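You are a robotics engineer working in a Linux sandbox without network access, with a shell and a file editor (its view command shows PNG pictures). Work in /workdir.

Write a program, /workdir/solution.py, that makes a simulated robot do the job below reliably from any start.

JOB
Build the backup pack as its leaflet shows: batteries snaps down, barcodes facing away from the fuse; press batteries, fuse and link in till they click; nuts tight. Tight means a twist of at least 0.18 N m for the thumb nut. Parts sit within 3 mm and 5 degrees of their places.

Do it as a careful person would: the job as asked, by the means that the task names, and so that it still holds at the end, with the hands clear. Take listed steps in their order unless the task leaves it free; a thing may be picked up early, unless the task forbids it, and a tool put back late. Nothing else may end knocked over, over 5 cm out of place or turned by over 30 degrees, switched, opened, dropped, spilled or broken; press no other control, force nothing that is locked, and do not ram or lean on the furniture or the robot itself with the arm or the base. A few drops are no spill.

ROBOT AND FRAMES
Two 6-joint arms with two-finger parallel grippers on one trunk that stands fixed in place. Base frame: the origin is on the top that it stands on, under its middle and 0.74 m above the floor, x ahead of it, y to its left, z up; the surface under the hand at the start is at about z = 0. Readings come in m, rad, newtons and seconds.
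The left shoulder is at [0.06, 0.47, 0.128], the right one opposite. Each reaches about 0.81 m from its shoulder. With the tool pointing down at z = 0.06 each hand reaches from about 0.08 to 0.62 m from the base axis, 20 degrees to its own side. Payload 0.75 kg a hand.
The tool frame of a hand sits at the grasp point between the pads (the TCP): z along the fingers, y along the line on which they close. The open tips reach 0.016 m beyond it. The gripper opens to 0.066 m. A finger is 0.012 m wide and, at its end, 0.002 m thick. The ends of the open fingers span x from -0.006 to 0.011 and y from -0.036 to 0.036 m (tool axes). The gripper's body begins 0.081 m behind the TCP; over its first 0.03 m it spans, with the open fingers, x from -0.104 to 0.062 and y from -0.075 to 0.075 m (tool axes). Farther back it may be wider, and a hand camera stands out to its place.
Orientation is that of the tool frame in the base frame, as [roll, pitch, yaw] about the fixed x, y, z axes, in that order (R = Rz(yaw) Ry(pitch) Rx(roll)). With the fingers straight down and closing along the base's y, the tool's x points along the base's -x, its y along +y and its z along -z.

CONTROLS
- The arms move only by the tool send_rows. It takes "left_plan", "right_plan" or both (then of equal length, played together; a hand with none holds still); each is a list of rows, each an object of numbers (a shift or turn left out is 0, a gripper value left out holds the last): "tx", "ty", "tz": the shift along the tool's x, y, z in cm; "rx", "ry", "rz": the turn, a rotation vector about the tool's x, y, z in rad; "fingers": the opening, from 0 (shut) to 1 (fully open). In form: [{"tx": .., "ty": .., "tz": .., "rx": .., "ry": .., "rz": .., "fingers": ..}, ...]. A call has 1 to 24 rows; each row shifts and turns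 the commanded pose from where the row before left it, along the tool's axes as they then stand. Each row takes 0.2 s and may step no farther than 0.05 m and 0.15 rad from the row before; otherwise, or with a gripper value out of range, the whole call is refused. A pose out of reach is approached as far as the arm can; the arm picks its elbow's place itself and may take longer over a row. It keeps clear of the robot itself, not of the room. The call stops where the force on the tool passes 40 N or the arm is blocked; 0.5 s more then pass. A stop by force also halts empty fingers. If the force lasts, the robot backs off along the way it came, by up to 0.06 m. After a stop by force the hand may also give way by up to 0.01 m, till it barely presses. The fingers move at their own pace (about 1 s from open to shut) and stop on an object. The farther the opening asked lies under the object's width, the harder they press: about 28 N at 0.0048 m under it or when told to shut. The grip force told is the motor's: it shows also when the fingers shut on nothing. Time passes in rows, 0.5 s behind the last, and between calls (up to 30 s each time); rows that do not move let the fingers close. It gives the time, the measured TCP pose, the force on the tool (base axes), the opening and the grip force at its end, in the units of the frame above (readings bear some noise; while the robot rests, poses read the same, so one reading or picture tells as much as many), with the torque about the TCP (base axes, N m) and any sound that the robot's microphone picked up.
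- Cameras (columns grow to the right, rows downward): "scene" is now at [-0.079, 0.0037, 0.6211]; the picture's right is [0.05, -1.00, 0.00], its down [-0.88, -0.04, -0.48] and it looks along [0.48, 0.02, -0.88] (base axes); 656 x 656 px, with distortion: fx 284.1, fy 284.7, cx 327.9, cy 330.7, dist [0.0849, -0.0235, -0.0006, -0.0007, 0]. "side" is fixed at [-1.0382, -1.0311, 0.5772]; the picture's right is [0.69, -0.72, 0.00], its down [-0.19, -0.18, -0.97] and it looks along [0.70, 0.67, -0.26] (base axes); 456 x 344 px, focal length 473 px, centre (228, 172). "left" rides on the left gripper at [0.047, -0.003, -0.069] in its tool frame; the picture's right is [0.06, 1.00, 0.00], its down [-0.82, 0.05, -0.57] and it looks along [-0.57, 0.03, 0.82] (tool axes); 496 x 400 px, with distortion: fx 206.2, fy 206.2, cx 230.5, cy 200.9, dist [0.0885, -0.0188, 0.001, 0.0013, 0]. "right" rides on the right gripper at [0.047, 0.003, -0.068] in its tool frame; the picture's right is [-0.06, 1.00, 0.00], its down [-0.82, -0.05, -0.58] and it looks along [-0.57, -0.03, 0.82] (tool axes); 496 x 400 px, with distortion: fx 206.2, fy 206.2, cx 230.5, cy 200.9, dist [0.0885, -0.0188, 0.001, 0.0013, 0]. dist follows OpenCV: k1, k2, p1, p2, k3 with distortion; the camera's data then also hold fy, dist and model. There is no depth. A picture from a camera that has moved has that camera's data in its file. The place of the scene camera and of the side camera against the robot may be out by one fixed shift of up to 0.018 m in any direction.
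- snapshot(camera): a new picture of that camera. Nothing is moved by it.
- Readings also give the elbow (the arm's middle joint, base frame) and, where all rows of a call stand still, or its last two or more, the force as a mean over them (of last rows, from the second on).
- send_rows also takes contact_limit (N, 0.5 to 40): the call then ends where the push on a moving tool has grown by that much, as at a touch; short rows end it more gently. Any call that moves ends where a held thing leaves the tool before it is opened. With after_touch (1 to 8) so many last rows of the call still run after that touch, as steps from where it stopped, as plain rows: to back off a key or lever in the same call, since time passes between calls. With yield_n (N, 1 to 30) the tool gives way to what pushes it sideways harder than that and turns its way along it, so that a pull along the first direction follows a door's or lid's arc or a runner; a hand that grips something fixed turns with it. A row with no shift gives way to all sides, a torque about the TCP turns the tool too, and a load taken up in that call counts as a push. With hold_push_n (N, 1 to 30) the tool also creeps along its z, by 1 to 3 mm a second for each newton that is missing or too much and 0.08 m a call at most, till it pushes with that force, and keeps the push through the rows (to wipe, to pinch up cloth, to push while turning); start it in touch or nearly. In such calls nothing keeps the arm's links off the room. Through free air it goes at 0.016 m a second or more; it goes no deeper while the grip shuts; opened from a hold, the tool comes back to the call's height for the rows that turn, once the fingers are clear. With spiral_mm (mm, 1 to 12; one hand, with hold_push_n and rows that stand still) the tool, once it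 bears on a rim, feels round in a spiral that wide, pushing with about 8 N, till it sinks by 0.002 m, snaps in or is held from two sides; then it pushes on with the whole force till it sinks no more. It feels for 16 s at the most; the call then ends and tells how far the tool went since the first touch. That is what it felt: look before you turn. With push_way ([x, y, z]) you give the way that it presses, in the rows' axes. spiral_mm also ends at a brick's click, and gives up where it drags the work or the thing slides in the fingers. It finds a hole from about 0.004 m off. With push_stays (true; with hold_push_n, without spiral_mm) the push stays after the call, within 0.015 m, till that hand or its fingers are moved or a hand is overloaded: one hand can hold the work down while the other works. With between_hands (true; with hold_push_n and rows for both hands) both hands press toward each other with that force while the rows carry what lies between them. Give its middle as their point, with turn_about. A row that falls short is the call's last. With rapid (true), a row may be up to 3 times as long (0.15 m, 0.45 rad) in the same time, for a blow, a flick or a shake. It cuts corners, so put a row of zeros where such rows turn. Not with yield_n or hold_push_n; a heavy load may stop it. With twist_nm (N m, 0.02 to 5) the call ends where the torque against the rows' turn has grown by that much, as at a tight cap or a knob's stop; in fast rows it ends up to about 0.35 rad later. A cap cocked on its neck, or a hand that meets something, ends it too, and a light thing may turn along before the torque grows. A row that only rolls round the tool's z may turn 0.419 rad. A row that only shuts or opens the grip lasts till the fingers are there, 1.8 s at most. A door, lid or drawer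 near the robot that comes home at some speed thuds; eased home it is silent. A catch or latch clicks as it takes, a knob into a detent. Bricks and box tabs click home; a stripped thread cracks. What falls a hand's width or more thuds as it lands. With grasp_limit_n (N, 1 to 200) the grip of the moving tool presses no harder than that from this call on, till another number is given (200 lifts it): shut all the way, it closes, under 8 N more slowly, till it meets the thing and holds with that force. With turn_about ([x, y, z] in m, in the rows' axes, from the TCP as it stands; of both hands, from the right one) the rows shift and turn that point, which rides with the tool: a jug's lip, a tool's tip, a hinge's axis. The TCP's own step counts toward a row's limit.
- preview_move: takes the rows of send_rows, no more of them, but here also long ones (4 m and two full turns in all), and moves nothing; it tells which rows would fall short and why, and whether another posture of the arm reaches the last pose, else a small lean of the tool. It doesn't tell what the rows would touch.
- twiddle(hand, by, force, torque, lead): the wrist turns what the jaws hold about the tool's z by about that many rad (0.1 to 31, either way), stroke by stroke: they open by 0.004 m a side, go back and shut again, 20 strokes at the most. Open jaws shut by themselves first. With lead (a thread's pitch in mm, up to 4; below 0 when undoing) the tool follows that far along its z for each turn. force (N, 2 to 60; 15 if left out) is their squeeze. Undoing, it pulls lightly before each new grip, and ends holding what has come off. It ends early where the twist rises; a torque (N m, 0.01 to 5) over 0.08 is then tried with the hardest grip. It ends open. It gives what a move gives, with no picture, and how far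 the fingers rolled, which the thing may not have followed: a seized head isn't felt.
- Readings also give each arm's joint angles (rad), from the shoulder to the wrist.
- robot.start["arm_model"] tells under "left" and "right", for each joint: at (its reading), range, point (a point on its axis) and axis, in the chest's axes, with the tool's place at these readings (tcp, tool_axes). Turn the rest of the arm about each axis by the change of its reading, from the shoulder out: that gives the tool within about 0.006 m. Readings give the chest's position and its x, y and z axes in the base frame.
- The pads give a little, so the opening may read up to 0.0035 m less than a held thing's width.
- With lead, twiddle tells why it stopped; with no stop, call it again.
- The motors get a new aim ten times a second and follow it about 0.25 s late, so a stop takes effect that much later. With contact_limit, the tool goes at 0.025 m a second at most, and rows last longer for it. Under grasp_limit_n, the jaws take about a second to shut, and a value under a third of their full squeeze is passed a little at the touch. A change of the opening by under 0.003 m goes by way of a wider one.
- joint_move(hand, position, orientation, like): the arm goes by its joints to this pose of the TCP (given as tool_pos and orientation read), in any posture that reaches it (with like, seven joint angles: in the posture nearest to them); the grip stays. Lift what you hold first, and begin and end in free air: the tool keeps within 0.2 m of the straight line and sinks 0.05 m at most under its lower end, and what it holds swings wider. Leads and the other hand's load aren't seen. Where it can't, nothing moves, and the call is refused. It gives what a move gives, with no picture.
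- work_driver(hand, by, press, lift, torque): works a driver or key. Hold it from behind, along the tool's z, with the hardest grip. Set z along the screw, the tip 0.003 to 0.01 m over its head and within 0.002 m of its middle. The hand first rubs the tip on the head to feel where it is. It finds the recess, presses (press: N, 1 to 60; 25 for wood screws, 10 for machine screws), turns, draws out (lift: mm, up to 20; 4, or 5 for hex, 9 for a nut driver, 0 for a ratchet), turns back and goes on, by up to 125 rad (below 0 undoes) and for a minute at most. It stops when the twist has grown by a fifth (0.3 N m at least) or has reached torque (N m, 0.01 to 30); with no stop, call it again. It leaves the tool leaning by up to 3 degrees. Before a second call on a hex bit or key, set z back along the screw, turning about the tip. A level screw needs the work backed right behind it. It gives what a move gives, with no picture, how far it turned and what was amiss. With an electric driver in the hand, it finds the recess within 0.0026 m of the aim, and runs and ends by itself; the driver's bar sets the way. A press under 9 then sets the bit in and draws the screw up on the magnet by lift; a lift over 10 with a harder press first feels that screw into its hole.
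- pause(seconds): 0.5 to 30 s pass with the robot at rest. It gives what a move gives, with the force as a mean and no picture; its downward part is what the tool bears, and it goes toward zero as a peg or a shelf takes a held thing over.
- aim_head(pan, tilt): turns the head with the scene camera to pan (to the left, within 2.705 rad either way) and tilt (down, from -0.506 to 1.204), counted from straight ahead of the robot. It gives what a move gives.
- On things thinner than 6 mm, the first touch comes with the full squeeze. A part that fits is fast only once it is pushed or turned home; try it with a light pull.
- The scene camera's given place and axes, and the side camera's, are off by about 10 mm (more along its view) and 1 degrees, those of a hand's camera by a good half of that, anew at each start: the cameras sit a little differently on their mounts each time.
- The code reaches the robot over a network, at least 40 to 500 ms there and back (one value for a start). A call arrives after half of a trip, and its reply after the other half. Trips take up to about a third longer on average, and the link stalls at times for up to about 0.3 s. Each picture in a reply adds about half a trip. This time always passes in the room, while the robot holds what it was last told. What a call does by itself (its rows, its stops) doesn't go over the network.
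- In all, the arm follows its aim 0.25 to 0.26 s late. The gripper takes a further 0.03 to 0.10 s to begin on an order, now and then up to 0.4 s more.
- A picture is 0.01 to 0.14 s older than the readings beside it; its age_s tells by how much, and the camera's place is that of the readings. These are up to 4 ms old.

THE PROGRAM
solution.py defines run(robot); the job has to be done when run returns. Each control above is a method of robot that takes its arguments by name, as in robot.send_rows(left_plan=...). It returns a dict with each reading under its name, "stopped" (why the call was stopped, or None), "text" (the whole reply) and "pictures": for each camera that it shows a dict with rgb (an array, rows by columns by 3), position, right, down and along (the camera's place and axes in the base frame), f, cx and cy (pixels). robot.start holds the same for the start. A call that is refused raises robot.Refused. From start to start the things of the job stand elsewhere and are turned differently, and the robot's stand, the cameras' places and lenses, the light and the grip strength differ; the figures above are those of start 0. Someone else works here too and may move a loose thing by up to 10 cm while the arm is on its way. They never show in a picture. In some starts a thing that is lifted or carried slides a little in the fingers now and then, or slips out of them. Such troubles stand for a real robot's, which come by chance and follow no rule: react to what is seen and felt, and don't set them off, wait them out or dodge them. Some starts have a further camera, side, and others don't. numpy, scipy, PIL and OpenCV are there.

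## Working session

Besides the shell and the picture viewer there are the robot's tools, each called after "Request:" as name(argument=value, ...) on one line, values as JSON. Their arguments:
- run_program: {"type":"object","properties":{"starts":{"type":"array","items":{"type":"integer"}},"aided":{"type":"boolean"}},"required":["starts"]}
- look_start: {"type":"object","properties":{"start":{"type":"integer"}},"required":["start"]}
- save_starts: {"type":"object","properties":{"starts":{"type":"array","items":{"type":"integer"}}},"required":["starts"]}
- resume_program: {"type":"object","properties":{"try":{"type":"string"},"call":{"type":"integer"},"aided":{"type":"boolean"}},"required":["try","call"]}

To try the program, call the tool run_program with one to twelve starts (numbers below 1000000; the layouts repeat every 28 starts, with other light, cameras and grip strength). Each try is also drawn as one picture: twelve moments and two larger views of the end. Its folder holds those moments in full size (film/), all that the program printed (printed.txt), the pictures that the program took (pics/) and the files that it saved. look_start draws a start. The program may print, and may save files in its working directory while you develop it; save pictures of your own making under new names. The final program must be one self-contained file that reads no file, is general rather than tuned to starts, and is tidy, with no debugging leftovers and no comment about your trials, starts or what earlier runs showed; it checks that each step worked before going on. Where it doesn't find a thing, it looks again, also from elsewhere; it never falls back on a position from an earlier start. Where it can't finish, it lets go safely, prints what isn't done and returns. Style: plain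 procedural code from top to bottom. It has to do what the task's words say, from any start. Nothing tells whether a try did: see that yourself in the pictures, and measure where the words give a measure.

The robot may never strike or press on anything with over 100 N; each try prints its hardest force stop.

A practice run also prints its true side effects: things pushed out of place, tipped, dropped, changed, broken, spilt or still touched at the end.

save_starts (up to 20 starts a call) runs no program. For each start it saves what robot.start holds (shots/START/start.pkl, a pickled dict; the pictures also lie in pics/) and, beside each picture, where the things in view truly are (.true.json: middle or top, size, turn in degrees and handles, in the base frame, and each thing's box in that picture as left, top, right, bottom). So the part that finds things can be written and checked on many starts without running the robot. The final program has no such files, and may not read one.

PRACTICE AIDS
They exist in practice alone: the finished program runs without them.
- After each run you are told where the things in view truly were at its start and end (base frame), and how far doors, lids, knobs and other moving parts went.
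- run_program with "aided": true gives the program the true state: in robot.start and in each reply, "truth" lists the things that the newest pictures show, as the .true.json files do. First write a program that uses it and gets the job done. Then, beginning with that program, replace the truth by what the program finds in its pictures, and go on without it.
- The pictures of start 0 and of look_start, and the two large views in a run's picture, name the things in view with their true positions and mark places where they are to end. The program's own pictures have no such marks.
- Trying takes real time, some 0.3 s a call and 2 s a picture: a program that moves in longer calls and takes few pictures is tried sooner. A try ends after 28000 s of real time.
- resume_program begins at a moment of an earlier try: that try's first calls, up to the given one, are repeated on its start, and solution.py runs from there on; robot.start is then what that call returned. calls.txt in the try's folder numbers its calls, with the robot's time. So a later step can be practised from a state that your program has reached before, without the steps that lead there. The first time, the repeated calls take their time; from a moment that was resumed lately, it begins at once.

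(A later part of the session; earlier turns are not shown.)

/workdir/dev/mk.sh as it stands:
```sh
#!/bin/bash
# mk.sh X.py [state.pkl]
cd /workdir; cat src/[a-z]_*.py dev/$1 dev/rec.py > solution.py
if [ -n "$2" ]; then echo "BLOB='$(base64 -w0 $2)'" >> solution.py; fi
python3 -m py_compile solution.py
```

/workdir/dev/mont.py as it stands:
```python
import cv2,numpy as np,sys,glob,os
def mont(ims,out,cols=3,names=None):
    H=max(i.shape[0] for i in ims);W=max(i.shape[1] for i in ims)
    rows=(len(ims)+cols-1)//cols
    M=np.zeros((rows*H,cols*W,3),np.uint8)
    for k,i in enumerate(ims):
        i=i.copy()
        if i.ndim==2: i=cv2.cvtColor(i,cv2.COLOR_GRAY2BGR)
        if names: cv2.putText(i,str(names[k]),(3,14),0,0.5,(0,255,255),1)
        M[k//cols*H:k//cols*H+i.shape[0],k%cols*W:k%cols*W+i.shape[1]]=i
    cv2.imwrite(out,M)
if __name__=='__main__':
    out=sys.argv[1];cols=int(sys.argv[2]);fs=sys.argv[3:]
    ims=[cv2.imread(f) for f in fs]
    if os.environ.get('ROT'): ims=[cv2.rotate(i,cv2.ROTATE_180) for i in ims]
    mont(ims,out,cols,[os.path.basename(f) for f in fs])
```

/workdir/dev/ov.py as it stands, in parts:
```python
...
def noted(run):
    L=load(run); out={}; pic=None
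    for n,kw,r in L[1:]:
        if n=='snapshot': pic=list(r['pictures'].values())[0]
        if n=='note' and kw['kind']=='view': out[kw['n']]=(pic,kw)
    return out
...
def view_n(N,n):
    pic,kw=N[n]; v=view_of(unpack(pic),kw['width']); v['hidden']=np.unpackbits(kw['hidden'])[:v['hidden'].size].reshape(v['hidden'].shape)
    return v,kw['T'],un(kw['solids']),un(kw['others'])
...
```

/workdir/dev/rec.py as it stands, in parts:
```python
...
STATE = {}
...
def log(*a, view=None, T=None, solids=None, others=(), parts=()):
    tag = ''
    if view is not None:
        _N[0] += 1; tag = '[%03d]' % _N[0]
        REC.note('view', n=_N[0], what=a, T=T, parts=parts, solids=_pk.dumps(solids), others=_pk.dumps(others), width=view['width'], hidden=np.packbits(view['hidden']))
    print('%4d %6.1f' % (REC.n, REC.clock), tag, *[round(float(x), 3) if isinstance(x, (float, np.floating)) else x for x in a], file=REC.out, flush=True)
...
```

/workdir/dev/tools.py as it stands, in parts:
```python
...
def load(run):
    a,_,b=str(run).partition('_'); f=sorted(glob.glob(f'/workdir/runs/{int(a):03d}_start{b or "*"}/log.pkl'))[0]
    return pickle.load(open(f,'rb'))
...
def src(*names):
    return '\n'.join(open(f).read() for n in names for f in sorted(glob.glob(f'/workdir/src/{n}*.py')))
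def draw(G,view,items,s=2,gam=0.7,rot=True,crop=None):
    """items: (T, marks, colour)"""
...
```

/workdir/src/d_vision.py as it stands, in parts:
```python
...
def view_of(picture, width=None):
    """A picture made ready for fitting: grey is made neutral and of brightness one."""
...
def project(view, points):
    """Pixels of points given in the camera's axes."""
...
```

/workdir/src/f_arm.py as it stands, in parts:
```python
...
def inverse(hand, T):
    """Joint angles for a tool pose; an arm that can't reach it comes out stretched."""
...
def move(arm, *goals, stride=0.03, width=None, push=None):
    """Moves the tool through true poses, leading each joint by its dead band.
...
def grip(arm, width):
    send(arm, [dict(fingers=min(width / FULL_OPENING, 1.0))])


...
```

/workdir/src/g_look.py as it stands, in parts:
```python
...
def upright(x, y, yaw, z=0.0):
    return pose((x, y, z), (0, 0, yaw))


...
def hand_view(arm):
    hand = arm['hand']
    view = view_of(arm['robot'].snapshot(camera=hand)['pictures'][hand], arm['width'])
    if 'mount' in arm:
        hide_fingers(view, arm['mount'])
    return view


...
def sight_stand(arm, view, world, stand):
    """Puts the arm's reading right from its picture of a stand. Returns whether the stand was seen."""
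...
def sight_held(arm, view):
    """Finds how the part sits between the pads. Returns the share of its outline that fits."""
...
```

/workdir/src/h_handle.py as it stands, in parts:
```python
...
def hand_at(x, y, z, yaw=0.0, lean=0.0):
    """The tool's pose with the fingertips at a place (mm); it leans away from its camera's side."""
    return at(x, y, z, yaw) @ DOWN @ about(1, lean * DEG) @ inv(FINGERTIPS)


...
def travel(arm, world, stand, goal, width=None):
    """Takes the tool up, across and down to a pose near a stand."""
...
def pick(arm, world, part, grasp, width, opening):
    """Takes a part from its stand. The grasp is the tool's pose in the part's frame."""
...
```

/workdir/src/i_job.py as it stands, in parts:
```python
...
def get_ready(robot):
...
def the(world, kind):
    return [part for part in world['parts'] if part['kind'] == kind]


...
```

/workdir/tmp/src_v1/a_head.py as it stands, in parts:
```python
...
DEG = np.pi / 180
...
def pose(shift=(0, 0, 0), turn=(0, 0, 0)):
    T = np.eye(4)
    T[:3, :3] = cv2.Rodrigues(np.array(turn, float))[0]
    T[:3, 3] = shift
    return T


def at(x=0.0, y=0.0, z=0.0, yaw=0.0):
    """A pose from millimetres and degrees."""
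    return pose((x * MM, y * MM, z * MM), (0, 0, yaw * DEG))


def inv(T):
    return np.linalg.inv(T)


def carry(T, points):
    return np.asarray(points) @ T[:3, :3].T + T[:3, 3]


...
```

View /workdir/tmp/m.png

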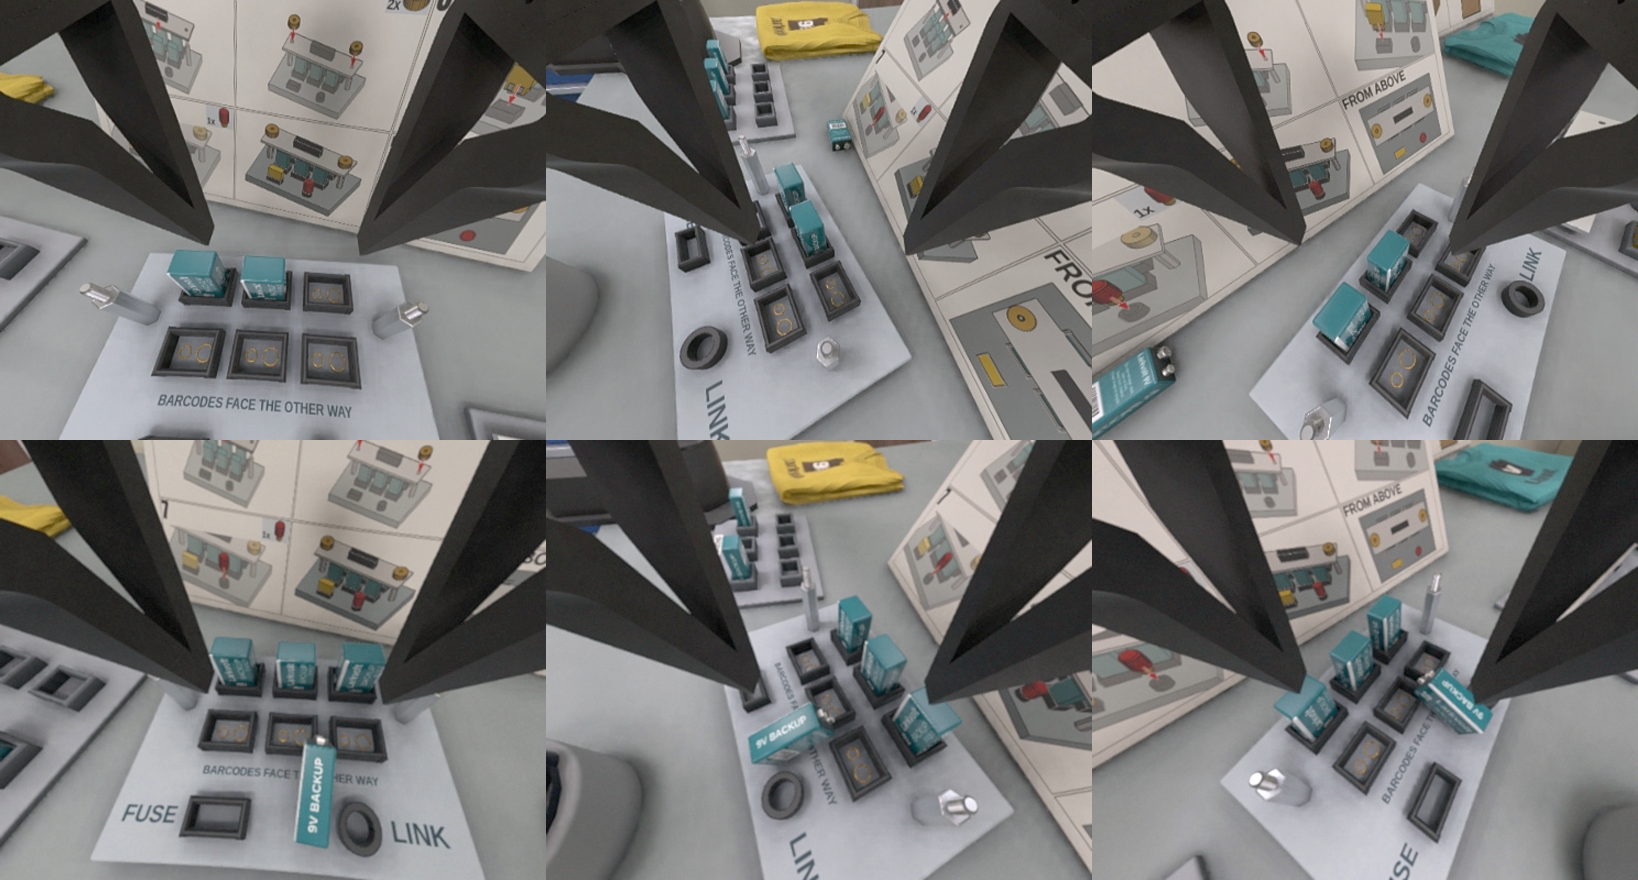

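```bash
cd /workdir; ls runs/020_start19 runs/020_start19/film; grep -E "CHECK|entered|pressed|SEATED|>|base" runs/020_start19/log.txt | cut -c1-200 | head -24; python3 - <<'E'
import json,glob
for t in json.load(open(glob.glob('/workdir/shots/19/pics/*scene*.true.json')[0]))['things']:
    if 'base' in t['name'] or 'leaflet' in t['name']: print(t)
E
```

```text
runs/020_start19:
calls.txt
film
film.png
log.pkl
log.txt
pics
printed.txt
solution.py
state_battery0.pkl
state_battery1.pkl
state_ready.pkl
state_trouble.pkl

runs/020_start19/film:
00_0s.png
01_12s.png
02_19s.png
03_32s.png
04_44s.png
05_57s.png
06_73s.png
07_78s.png
08_93s.png
09_104s.png
10_110s.png
11_117s.png
  12   16.6  CHECKPOINT ready
  25   41.5 [009] sight base 0.801 297 [-5.16  8.13 -3.36 -0.78 -0.25  0.54]
  27   44.0 [011] sight base 0.755 283 [-0.32  0.15 -0.32 -0.03  0.01 -0.14]
  29   48.3  entered battery [ 0.02 -0.81  9.16 -0.   -0.09 -0.36] [-1.   0.8  4.4] TRUE [0.244, -0.024, 0.054] yaw -89.0 tilt 1 foot 7.0
  30   57.2   > send_rows stopped in row 3 (left hand): it sank and bears again, or is held from two sides; the commanded pose is now the measured one ['the left tool went since the first touch: [0.0,
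  31   59.5   > send_rows None ['heard: snap']
  31   59.5  pressed 13 [-0.04 -0.43  0.56  0.11  0.38 -0.24] [-1.6  2.9 17.1] snap
  32   59.5 [013] sight base 0.825 343 [-0.11 -0.03 -0.03 -0.08  0.   -0.04]
  32   59.5  SEATED battery [ 0. 41.] [-0.1   0.01  0.74  0.36  0.46 -0.17]
  35   64.4  CHECKPOINT battery1
  46   86.1 [017] sight base 0.753 302 [ 0.2   1.73  0.32  0.26 -0.06 -0.07]
  48   88.5 [019] sight base 0.777 303 [-0.37 -0.17  0.04  0.02 -0.02 -0.03]
  50   93.2  entered battery [ 0.09  0.55  6.81 -0.04 -0.1   0.05] [-1.1  1.4  3.2] TRUE [0.244, 0.02, 0.052] yaw -89.0 tilt 1 foot 6.0
  51   95.4   > send_rows None ['heard: snap']
  51   95.4  pressed 13 [-0.01  0.35 -0.29 -0.04  0.03  0.05] [ 0.3  1.6 15.1] snap
  52   95.4 [021] sight base 0.716 229 [-0.05 -0.23 -0.12  0.25  0.02 -0.06]
  52   95.4  SEATED battery [-44.  41.] [-0.    0.59 -0.14 -0.04  0.08  0.1 ]
  55  100.3  CHECKPOINT battery0
  62  116.6   > send_rows stopped in row 19 (left hand): the force on the tool passed its limit at 45 N (the readings are from after the stop); the commanded pose is now the measured one ['stops so fa
  62  116.6  TROUBLE the left hand can't get to the base
  62  116.6  CHECKPOINT trouble
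{'name': 'backup pack base', 'centre': [0.204, -0.025, 0.043], 'size': [0.21, 0.14, 0.085], 'yaw': -89.0, 'tilt': 0, 'foot_top_z': [0.0, 0.085], 'box': [309, 328, 397, 386]}
{'name': 'backup pack leaflet', 'centre': [0.401, 0.03, 0.133], 'size': [0.42, 0.193, 0.265], 'yaw': -89.0, 'tilt': 0, 'foot_top_z': [0.0, 0.265], 'box': [244, 192, 435, 327]}
```

```bash
cd /workdir; python3 - <<'E'
import sys; sys.path.insert(0,'dev')
from tools import *
exec(src('a','b','c','d','e','f'))
L=load('20_19');k=0
W,A=pickle.load(open('runs/020_start19/state_trouble.pkl','rb'))
for n,kw,r in L[1:]:
    if n=='note': continue
    k+=1
    if k==61: last=r
    if k==62:
        T=pose(last['left_tool_pos']); T[:3,:3]=Rotation.from_euler('xyz',last['left_orientation']).as_matrix()
        for i,row in enumerate(kw['left_plan']):
            T=T@pose(np.array([row[a] for a in('tx','ty','tz')])/100,[row[a] for a in('rx','ry','rz')]); print(i+1,T[:3,3],inverse('left',T))
        print(r['text'][:900])
print(A[0]['shift'],A[0]['errors'].keys())
E
```

```text
1 [0.1911 0.3633 0.0991] [ 0.7049 -0.5717  2.5314 -0.0202  1.164   0.8003]
2 [0.191  0.3634 0.1244] [ 0.705  -0.6087  2.4637 -0.0194  1.2686  0.798 ]
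3 [0.191  0.3634 0.1496] [ 0.7051 -0.6334  2.3912 -0.0189  1.3657  0.7961]
4 [0.1943 0.3328 0.1428] [ 0.8135 -0.5278  2.3504 -0.0175  1.3139  0.9075]
5 [0.1979 0.3036 0.1383] [ 0.8932 -0.4332  2.2994 -0.0163  1.2708  0.985 ]
6 [0.2015 0.2745 0.1338] [ 0.9563 -0.3383  2.2393 -0.0153  1.2363  1.0457]
7 [0.2051 0.2455 0.1294] [ 1.0072 -0.2446  2.1707 -0.0142  1.211   1.094 ]
8 [0.2087 0.2165 0.1251] [ 1.0488 -0.1524  2.0942 -0.0133  1.195   1.1329]
9 [0.2123 0.1875 0.1209] [ 1.0835 -0.0617  2.0099 -0.0123  1.1882  1.1646]
10 [0.2157 0.159  0.1167] [ 1.1127  0.0278  1.9179 -0.0114  1.1917  1.1908]
11 [0.2194 0.1301 0.1125] [ 1.1376  0.1168  1.8179 -0.0104  1.2022  1.2126]
12 [0.223  0.1013 0.1085] [ 1.159   0.2061  1.7092 -0.0096  1.221   1.231 ]
13 [0.2266 0.0725 0.1045] [ 1.1777  0.2967  1.5903 -0.0087  1.2484  1.2464]
14 [0.2303 0.0438 0.1006] [ 1.194   0.3902  1.4594 -0.0079  1.2852  1.2596]
15 [0.2339 0.0151 0.0967] [ 1.2085  0.4887  1.3126 -0.0071  1.3327  1.2708]
16 [ 0.2375 -0.0135  0.0929] [ 1.2214  0.5959  1.1434 -0.0063  1.3939  1.2804]
17 [ 0.2411 -0.0421  0.0891] [ 1.2329  0.719   0.9376 -0.0056  1.4757  1.2887]
18 [ 0.2446 -0.0703  0.0853] [ 1.2433  0.8806  0.6504 -0.005   1.6006  1.2956]
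19 [ 0.2446 -0.0703  0.0853] [ 1.2433  0.8806  0.6504 -0.005   1.6006  1.2956]
20 [ 0.2446 -0.0703  0.0853] [ 1.2433  0.8806  0.6504 -0.005   1.6006  1.2956]
clock: 116.6
left_tool_pos: [0.2651, -0.0047, 0.0971]
left_orientation: [3.067, 0.03, -3.061]
left_contact_force: [3.4, -6.7, 0.6]
left_moment: [-0.08, -0.05, 0.03]
left_grip_width: 0.0252
left_grasp_force: 33.2
left_joint angles: [1.182, 0.661, 0.0, 1.018, -0.051, 1.525, 1.267]
left_elbow: [0.1482, 0.2556, 0.3308]
right_tool_pos: [0.2531, -0.3315, 0.1649]
right_orientation: [-3.141, -0.003, 3.138]
right_contact_force: [-0.5, 0.3, 0.3]
right_moment: [0.01, -0.05, -0.02]
right_grip_width: 0.0661
right_grasp_force: 0.0
right_joint angles: [0.62, -0.375, 0.0, 2.162, 0.003, 1.358, 0.621]
right_elbow: [0.0162, -0.5002, 0.4294]
left joints allow a turn about the tool's z of: [4.189, -1.745]
chest position: [0.0, -0.0001, 0.128]
chest axes: [[1.0, -0.0001, 0.0], [0.0001, 1.0, 0.0], [0.0, 0.0, 1.0]]
head pan, tilt: [0.089, 1.059]
stops so far: 1, the hardest at 45 N
stopped in row 19 (left hand)
[-0.0095 -0.0061  0.0033] dict_keys([('battery board', 3), 'battery board', ('base', 1), 'base', ('base', 3)])
```

View /workdir/runs/020_start19/film/11_117s.png

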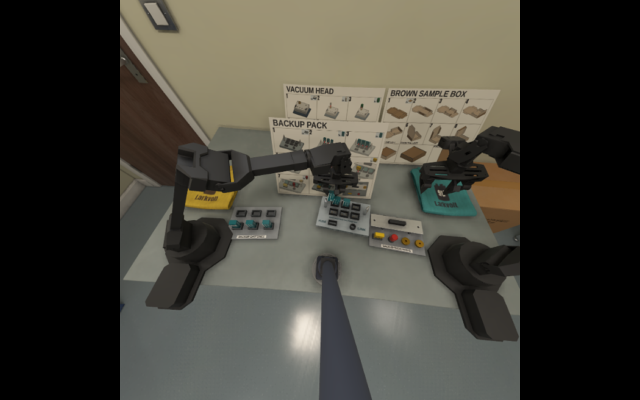

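```bash
cd /workdir; python3 - <<'E'
import sys; sys.path.insert(0,'dev')
from tools import *
exec(src('a','b','c','d','e','f'))
ims=[]
for n in range(28):
    s=pickle.load(open(f'shots/{n}/start.pkl','rb'))
    if 'side' in s['pictures'] and len(ims)<4:
        v=view_of(s['pictures']['side']); 
        p=project(v,carry(inv(v['camera']),np.array([s['right_tool_pos']])))[0]
        i=s['pictures']['side']['rgb'][:,:,::-1]; i=(255*(i/255.)**0.55).astype(np.uint8)
        x,y=p.astype(int); c=i[max(y-75,0):y+25,max(x-55,0):x+55]
        ims.append(cv2.resize(c,(440,400),interpolation=cv2.INTER_CUBIC))
for n in (0,3,9,19):
    s=pickle.load(open(f'shots/{n}/start.pkl','rb'))
    v=view_of(s['pictures']['scene']); p=project(v,carry(inv(v['camera']),np.array([s['right_tool_pos']])))[0]
    i=s['pictures']['scene']['rgb'][:,:,::-1]; i=(255*(i/255.)**0.5).astype(np.uint8)
    x,y=p.astype(int); c=i[max(y-130,0):y+30,max(x-88,0):x+88]
    ims.append(cv2.resize(c,(440,400),interpolation=cv2.INTER_CUBIC))
mont(ims,'tmp/m.png',4)
E
```

```text
(no output)
```

View /workdir/tmp/m.png

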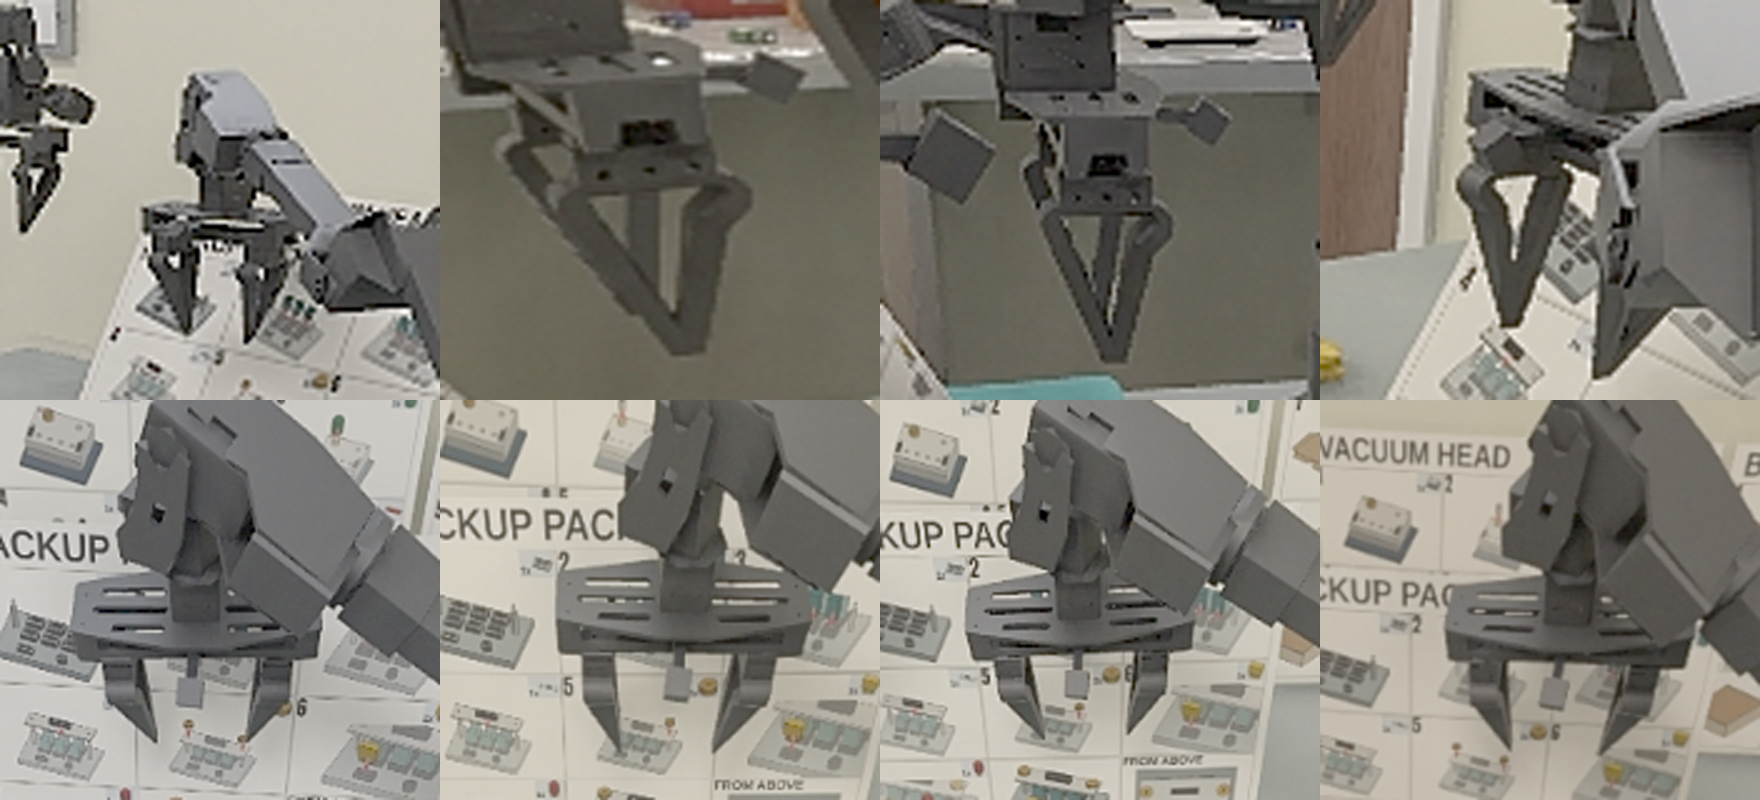

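```bash
cd /workdir; python3 - <<'E'
import json,glob,numpy as np
for n in range(28):
    T=json.load(open(glob.glob(f'/workdir/shots/{n}/pics/*scene*.true.json')[0]))['things']
    l=[t for t in T if t['name']=='backup pack leaflet'][0]
    b=[t for t in T if t['name']=='backup pack base'][0]
    o=[(t['name'][:14],t['centre'][:2]) for t in T if t['name'] not in('backup pack base','clamp plate','backup battery','thumb nut','fuse carrier','link plug','clamp board','backup pack leaflet','battery board') and 'leaflet' not in t['name'] and abs(t['centre'][1])<0.56 and t['centre'][0]<0.45]
    print(n,l['centre'][:2],l['size'],l['yaw'],'|',b['centre'][:2],b['yaw'],o)
E
cat > dev/x13.py <<'E'

def lay(arm,world,part,grasp,width,opening,spot,stand):
    pick(arm,world,part,grasp,width,opening)
    v=hand_view(arm); sight_held(arm,v)
    B=world[stand]
    travel(arm,world,stand,B@hand_at(spot[0],spot[1],70,spot[2]))
    move(arm,B@hand_at(spot[0],spot[1],45,spot[2],-48)); move(arm,B@hand_at(spot[0],spot[1],spot[3],spot[2],-48),push=0)
    grip(arm,0.06); arm['held']=None; part['on']='table'
    move(arm,B@hand_at(spot[0],spot[1],80,spot[2],0))
    for yaw,z,lean in((0,45,0),(90,45,0),(180,45,0),(-90,45,0),(45,90,0)):
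        try:
            travel(arm,world,stand,B@hand_at(spot[0],spot[1],z,yaw,lean),0.066); v=hand_view(arm); sight_stand(arm,v,world,stand)
        except Trouble as e: log('trouble',e)
    log('TRUTH',[(t['name'],t['centre'],t['yaw'],t['tilt']) for t in arm['reply'].get('truth',[]) if t.get('tilt',0)>3 and 'leaflet' not in t['name']])

def run(robot):
    world,arms=get_ready(robot); STATE.update(world=world,arms=arms); L,R=arms
    inner,outer=the(world,'nut')
    lay(R,world,the(world,'link')[0],hand_at(0,0,22,-90,-20),22,36,(-60,-115,90,22),'parts board')
    lay(R,world,the(world,'fuse')[0],hand_at(0,0,22,0,20),32,42,(-10,-115,0,22),'parts board')
    pick(R,world,inner,hand_at(0,0,3.5,90)@at(3),27,36); v=hand_view(R); sight_held(R,v)
    move(R,world['parts board']@hand_at(-160,-60,200,0))
    move(R,upright(0.2,-0.03,-90*DEG)@hand_at(0,0,200,90,-40))
    for y,z,lean in((0.09,150,-45),(0.07,130,-60)):
        move(L,upright(0.2,y,-90*DEG)@hand_at(0,0,z,-90,lean)); v=hand_view(L); log('side',view=v)
    robot.snapshot(camera='scene')
E
dev/mk.sh x13.py
```

```text
0 [0.366, -0.003] [0.42, 0.193, 0.265] -91.0 | [0.157, 0.02] -89.0 [('yellow t-shirt', [0.315, 0.52])]
1 [0.402, 0.011] [0.42, 0.193, 0.265] -89.0 | [0.184, -0.003] -77.0 [('yellow t-shirt', [0.315, 0.52])]
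2 [0.401, -0.002] [0.42, 0.193, 0.265] -92.0 | [0.185, 0.026] -80.0 [('yellow t-shirt', [0.315, 0.519])]
3 [0.394, 0.002] [0.42, 0.193, 0.265] -88.0 | [0.162, 0.003] -70.0 []
4 [0.39, 0.035] [0.42, 0.193, 0.265] -88.0 | [0.172, 0.007] -78.0 []
5 [0.389, 0.022] [0.42, 0.193, 0.265] -86.0 | [0.159, -0.006] -73.0 [('yellow t-shirt', [0.315, 0.519])]
6 [0.389, 0.02] [0.42, 0.193, 0.265] -93.0 | [0.167, -0.007] -96.0 [('yellow t-shirt', [0.315, 0.52])]
7 [0.395, 0.125] [0.42, 0.193, 0.265] -91.0 | [0.15, -0.015] -91.0 [('yellow t-shirt', [0.315, 0.52])]
8 [0.402, 0.021] [0.42, 0.193, 0.265] -90.0 | [0.201, -0.003] -93.0 [('yellow t-shirt', [0.315, 0.52])]
9 [0.396, 0.024] [0.42, 0.193, 0.265] -88.0 | [0.167, 0.014] -105.0 []
10 [0.395, 0.034] [0.42, 0.193, 0.265] -91.0 | [0.184, 0.016] -98.0 [('yellow t-shirt', [0.315, 0.52])]Traceback (most recent call last):
  File "<stdin>", line 4, in <module>
IndexError: list index out of range
```

Request:
run_program(starts=[0], aided=true)

```text
start 0: the program ran to its end; ended at 131 s after 75 calls; force stops 0; side effects: pack nut is still touched; picture: runs/021_start0/film.png
truly, at the start (base frame, m): backup pack base middle [0.157, 0.02, 0.043], turned -89.0 degrees; clamp plate middle [0.167, -0.235, 0.028], turned -88.0 degrees; backup battery middle [0.196, 0.346, 0.032], turned -94.0 degrees; backup battery middle [0.191, 0.286, 0.032], turned 86.0 degrees; backup battery middle [0.186, 0.226, 0.032], turned -94.0 degrees; backup battery middle [0.141, 0.35, 0.032], turned 86.0 degrees; backup battery middle [0.136, 0.29, 0.032], turned -94.0 degrees; backup battery middle [0.131, 0.23, 0.032], turned -94.0 degrees; thumb nut middle [0.103, -0.267, 0.016], turned 92.0 degrees; thumb nut middle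 [0.105, -0.314, 0.016], turned 92.0 degrees; fuse carrier middle [0.1, -0.167, 0.025], turned -88.0 degrees; link plug middle [0.102, -0.219, 0.027], turned 92.0 degrees; backup pack leaflet middle [0.366, -0.003, 0.133], turned -91.0 degrees; yellow t-shirt middle [0.315, 0.52, 0.011], its own corners (two of the hem, then the upper outer ends) [[0.435, 0.543, 0.013], [0.433, 0.478, 0.009], [0.347, 0.449, 0.009], [0.348, 0.592, 0.011]], the middle of its top edge [0.44, 0.522, 0.008], 27% lying open; vacuum head leaflet middle [0.621, 0.02, 0.133], turned -90.0 degrees; clamp board middle [0.134, -0.236, 0.009], turned -88.0 degrees
truly, at the end (base frame, m): backup pack base middle [0.157, 0.02, 0.043], turned -89.0 degrees; clamp plate middle [0.167, -0.235, 0.028], turned -88.0 degrees; backup battery middle [0.196, 0.346, 0.032], turned -94.0 degrees; backup battery middle [0.191, 0.286, 0.032], turned 86.0 degrees; backup battery middle [0.186, 0.226, 0.032], turned -94.0 degrees; backup battery middle [0.141, 0.35, 0.032], turned 86.0 degrees; backup battery middle [0.136, 0.29, 0.032], turned -94.0 degrees; backup battery middle [0.131, 0.23, 0.032], turned -94.0 degrees; thumb nut middle [0.191, -0.038, 0.2], turned 89.0 degrees; thumb nut middle [0.105, -0.314, 0.016], turned 92.0 degrees; fuse carrier middle [0.023, -0.221, 0.015], turned -96.0 degrees; link plug middle [0.003, -0.211, 0.011], turned -6.0 degrees; backup pack leaflet middle [0.366, -0.003, 0.133], turned -91.0 degrees; battery board middle [0.156, 0.289, 0.011], turned -94.0 degrees; clamp board middle [0.134, -0.236, 0.009], turned -88.0 degrees; vacuum head leaflet middle [0.621, 0.02, 0.133], turned -90.0 degrees
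```

```bash
cd /workdir; grep -E "sight|TRUTH|side|>|trouble" runs/021_start0/log.txt | cut -c1-170; RAW=1 S=2.4 C=4 CROP="(120,20,340,200)" python3 dev/ov.py 21_0 $(grep -E "sight parts" runs/021_start0/log.txt | sed 's/.*\[\([0-9][0-9][0-9]\)\].*/\1/' | sed -n '3,6p;9,13p' | tr '\n' ' ') $(grep side runs/021_start0/log.txt | sed 's/.*\[\([0-9][0-9][0-9]\)\].*/\1/' | tr '\n' ' ')
```

```text
  14   17.5 [001] sight parts board 0.783 277 [ 7.1  -8.5   2.97 -0.88 -0.17 -2.54]
  16   19.4 [003] sight parts board 0.794 274 [-0.8   0.13 -0.04  0.08 -0.07 -0.2 ]
  29   44.2 [006] sight parts board 0.714 171 [ 1.32  1.72 -0.29 -0.35  0.34  0.02]
  31   48.8 [007] sight parts board 0.549 55 [ 0.07  0.22  0.03 -0.11  0.08  0.12]
  33   53.4 [008] sight parts board 0.0 0 [-0. -0. -0. -0.  0. -0.]
  35   57.9 [009] sight parts board 0.675 90 [ 1.36  1.75 -0.52 -0.34 -0.16 -0.06]
  38   66.8 [010] sight parts board 0.715 123 [ 0.19 -0.18  0.04 -0.34 -0.23  0.31]
  38   66.8  TRUTH [('link plug', [0.002, -0.212, 0.011], -6.0, 90)]
  40   69.8 [011] sight parts board 0.656 186 [-3.17  0.88  1.53  0.14  0.15  0.2 ]
  52   86.1 [014] sight parts board 0.696 201 [ 2.94 -1.59 -1.08 -0.52 -0.45 -0.31]
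  54   90.9 [015] sight parts board 0.506 42 [-0.28  0.02 -0.21 -0.09 -0.05 -0.05]
  56   95.6 [016] sight parts board 0.0 0 [-0. -0. -0.  0.  0.  0.]
  58   99.9 [017] sight parts board 0.526 58 [-0.15 -0.65 -0.04 -0.2  -0.03  0.04]
  61  108.6 [018] sight parts board 0.674 147 [ 0.29 -0.52  0.09 -0.1  -0.01  0.32]
  61  108.6  TRUTH [('fuse carrier', [0.023, -0.221, 0.015], -96.0, 44), ('link plug', [0.003, -0.211, 0.011], -6.0, 90)]
  63  112.2 [019] sight parts board 0.681 227 [-1.5   0.45 -0.23 -0.08  0.6  -0.23]
  72  128.9 [022] side
  74  130.3 [023] side
```

View /workdir/tmp/m.png

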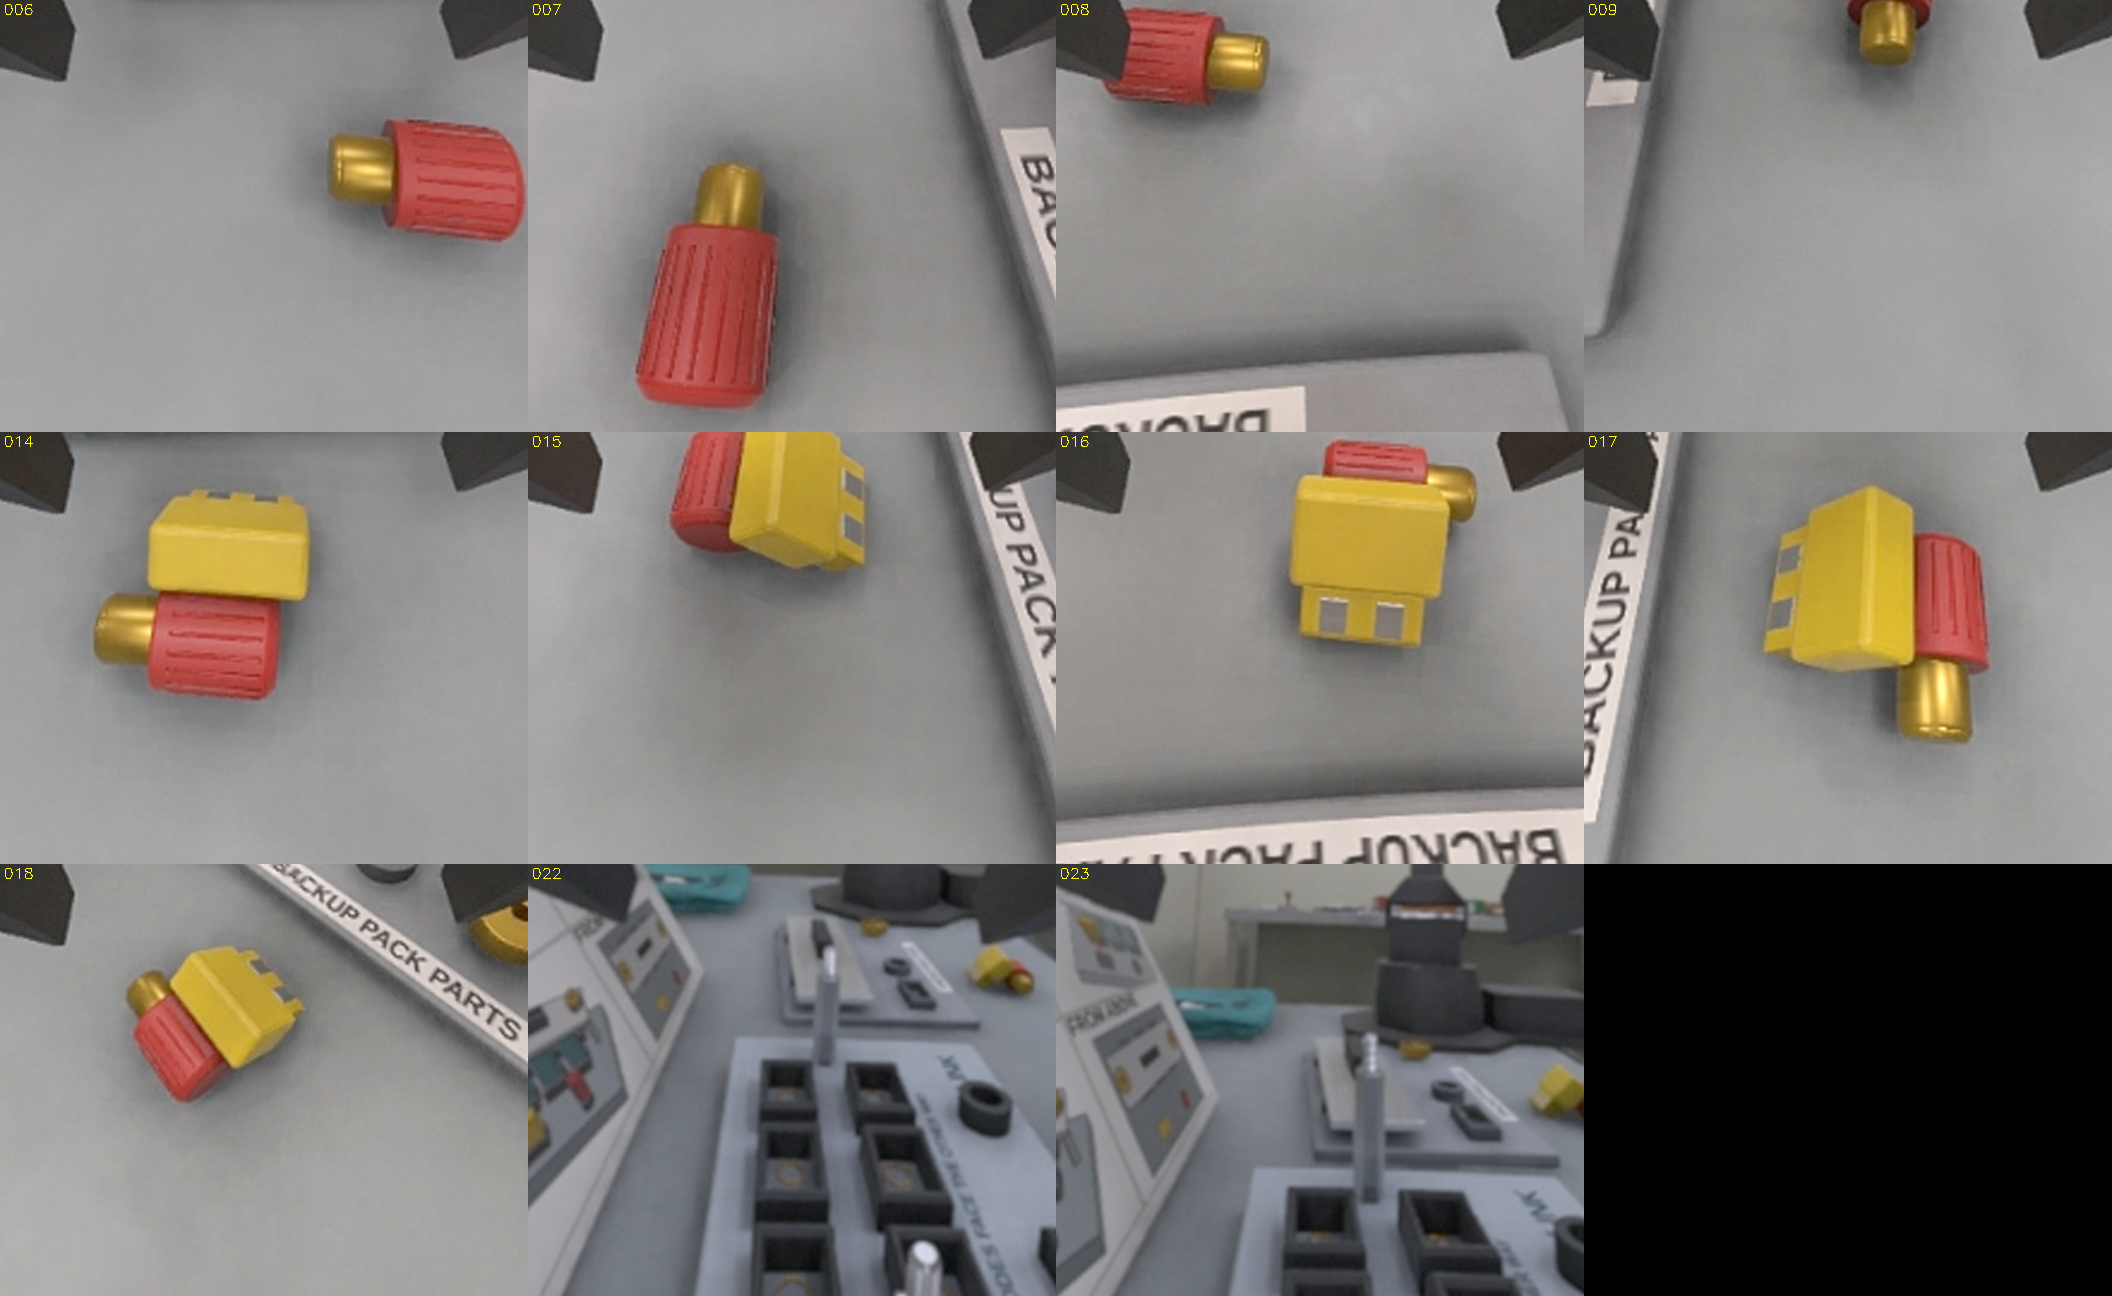

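```bash
cd /workdir; python3 - <<'E'
import sys; sys.path.insert(0,'dev')
from ov import *
ims=[]
for run,ns in(('21_0',(22,23,21)),('20_26',(85,84,100,101,102)),('20_7',(78,)),('20_12',(80,)),):
    N=noted(run)
    for n in ns:
        v,T,so,ot=view_n(N,n); v['hidden'][:]=0
        m=(v['channels']['yellow']>0.25).astype(np.uint8); k,lab,st,ce=cv2.connectedComponentsWithStats(m)
        if k<2: continue
        j=1+np.argmax(st[1:,4]); x,y=ce[j].astype(int); x=max(x,45); y=max(y,45)
        ims.append(draw(globals(),v,[],s=4,crop=(x-45,y-45,x+45,y+45))); print(run,n,N[n][1]['what'][:4])
mont(ims,'tmp/m.png',5)
E
```

```text
21_0 22 ('side',)
21_0 23 ('side',)
21_0 21 ('held', 'nut', np.float64(0.7943971100913746), 32)
20_26 85 ('held', 'nut', np.float64(0.8806062322791963), 29)
20_26 84 ('part', 'nut', np.float64(0.6872573961531675), 42)
20_26 100 ('part', 'nut', np.float64(0.6992143011768847), 44)
20_26 101 ('sight', 'base', np.float64(0.8670365798839408), 267)
20_26 102 ('part', 'nut', np.float64(0.6918665697370587), 42)
20_7 78 ('held', 'nut', np.float64(0.8834604401200568), 31)
20_12 80 ('held', 'nut', np.float64(0.8044645975536368), 28)
```

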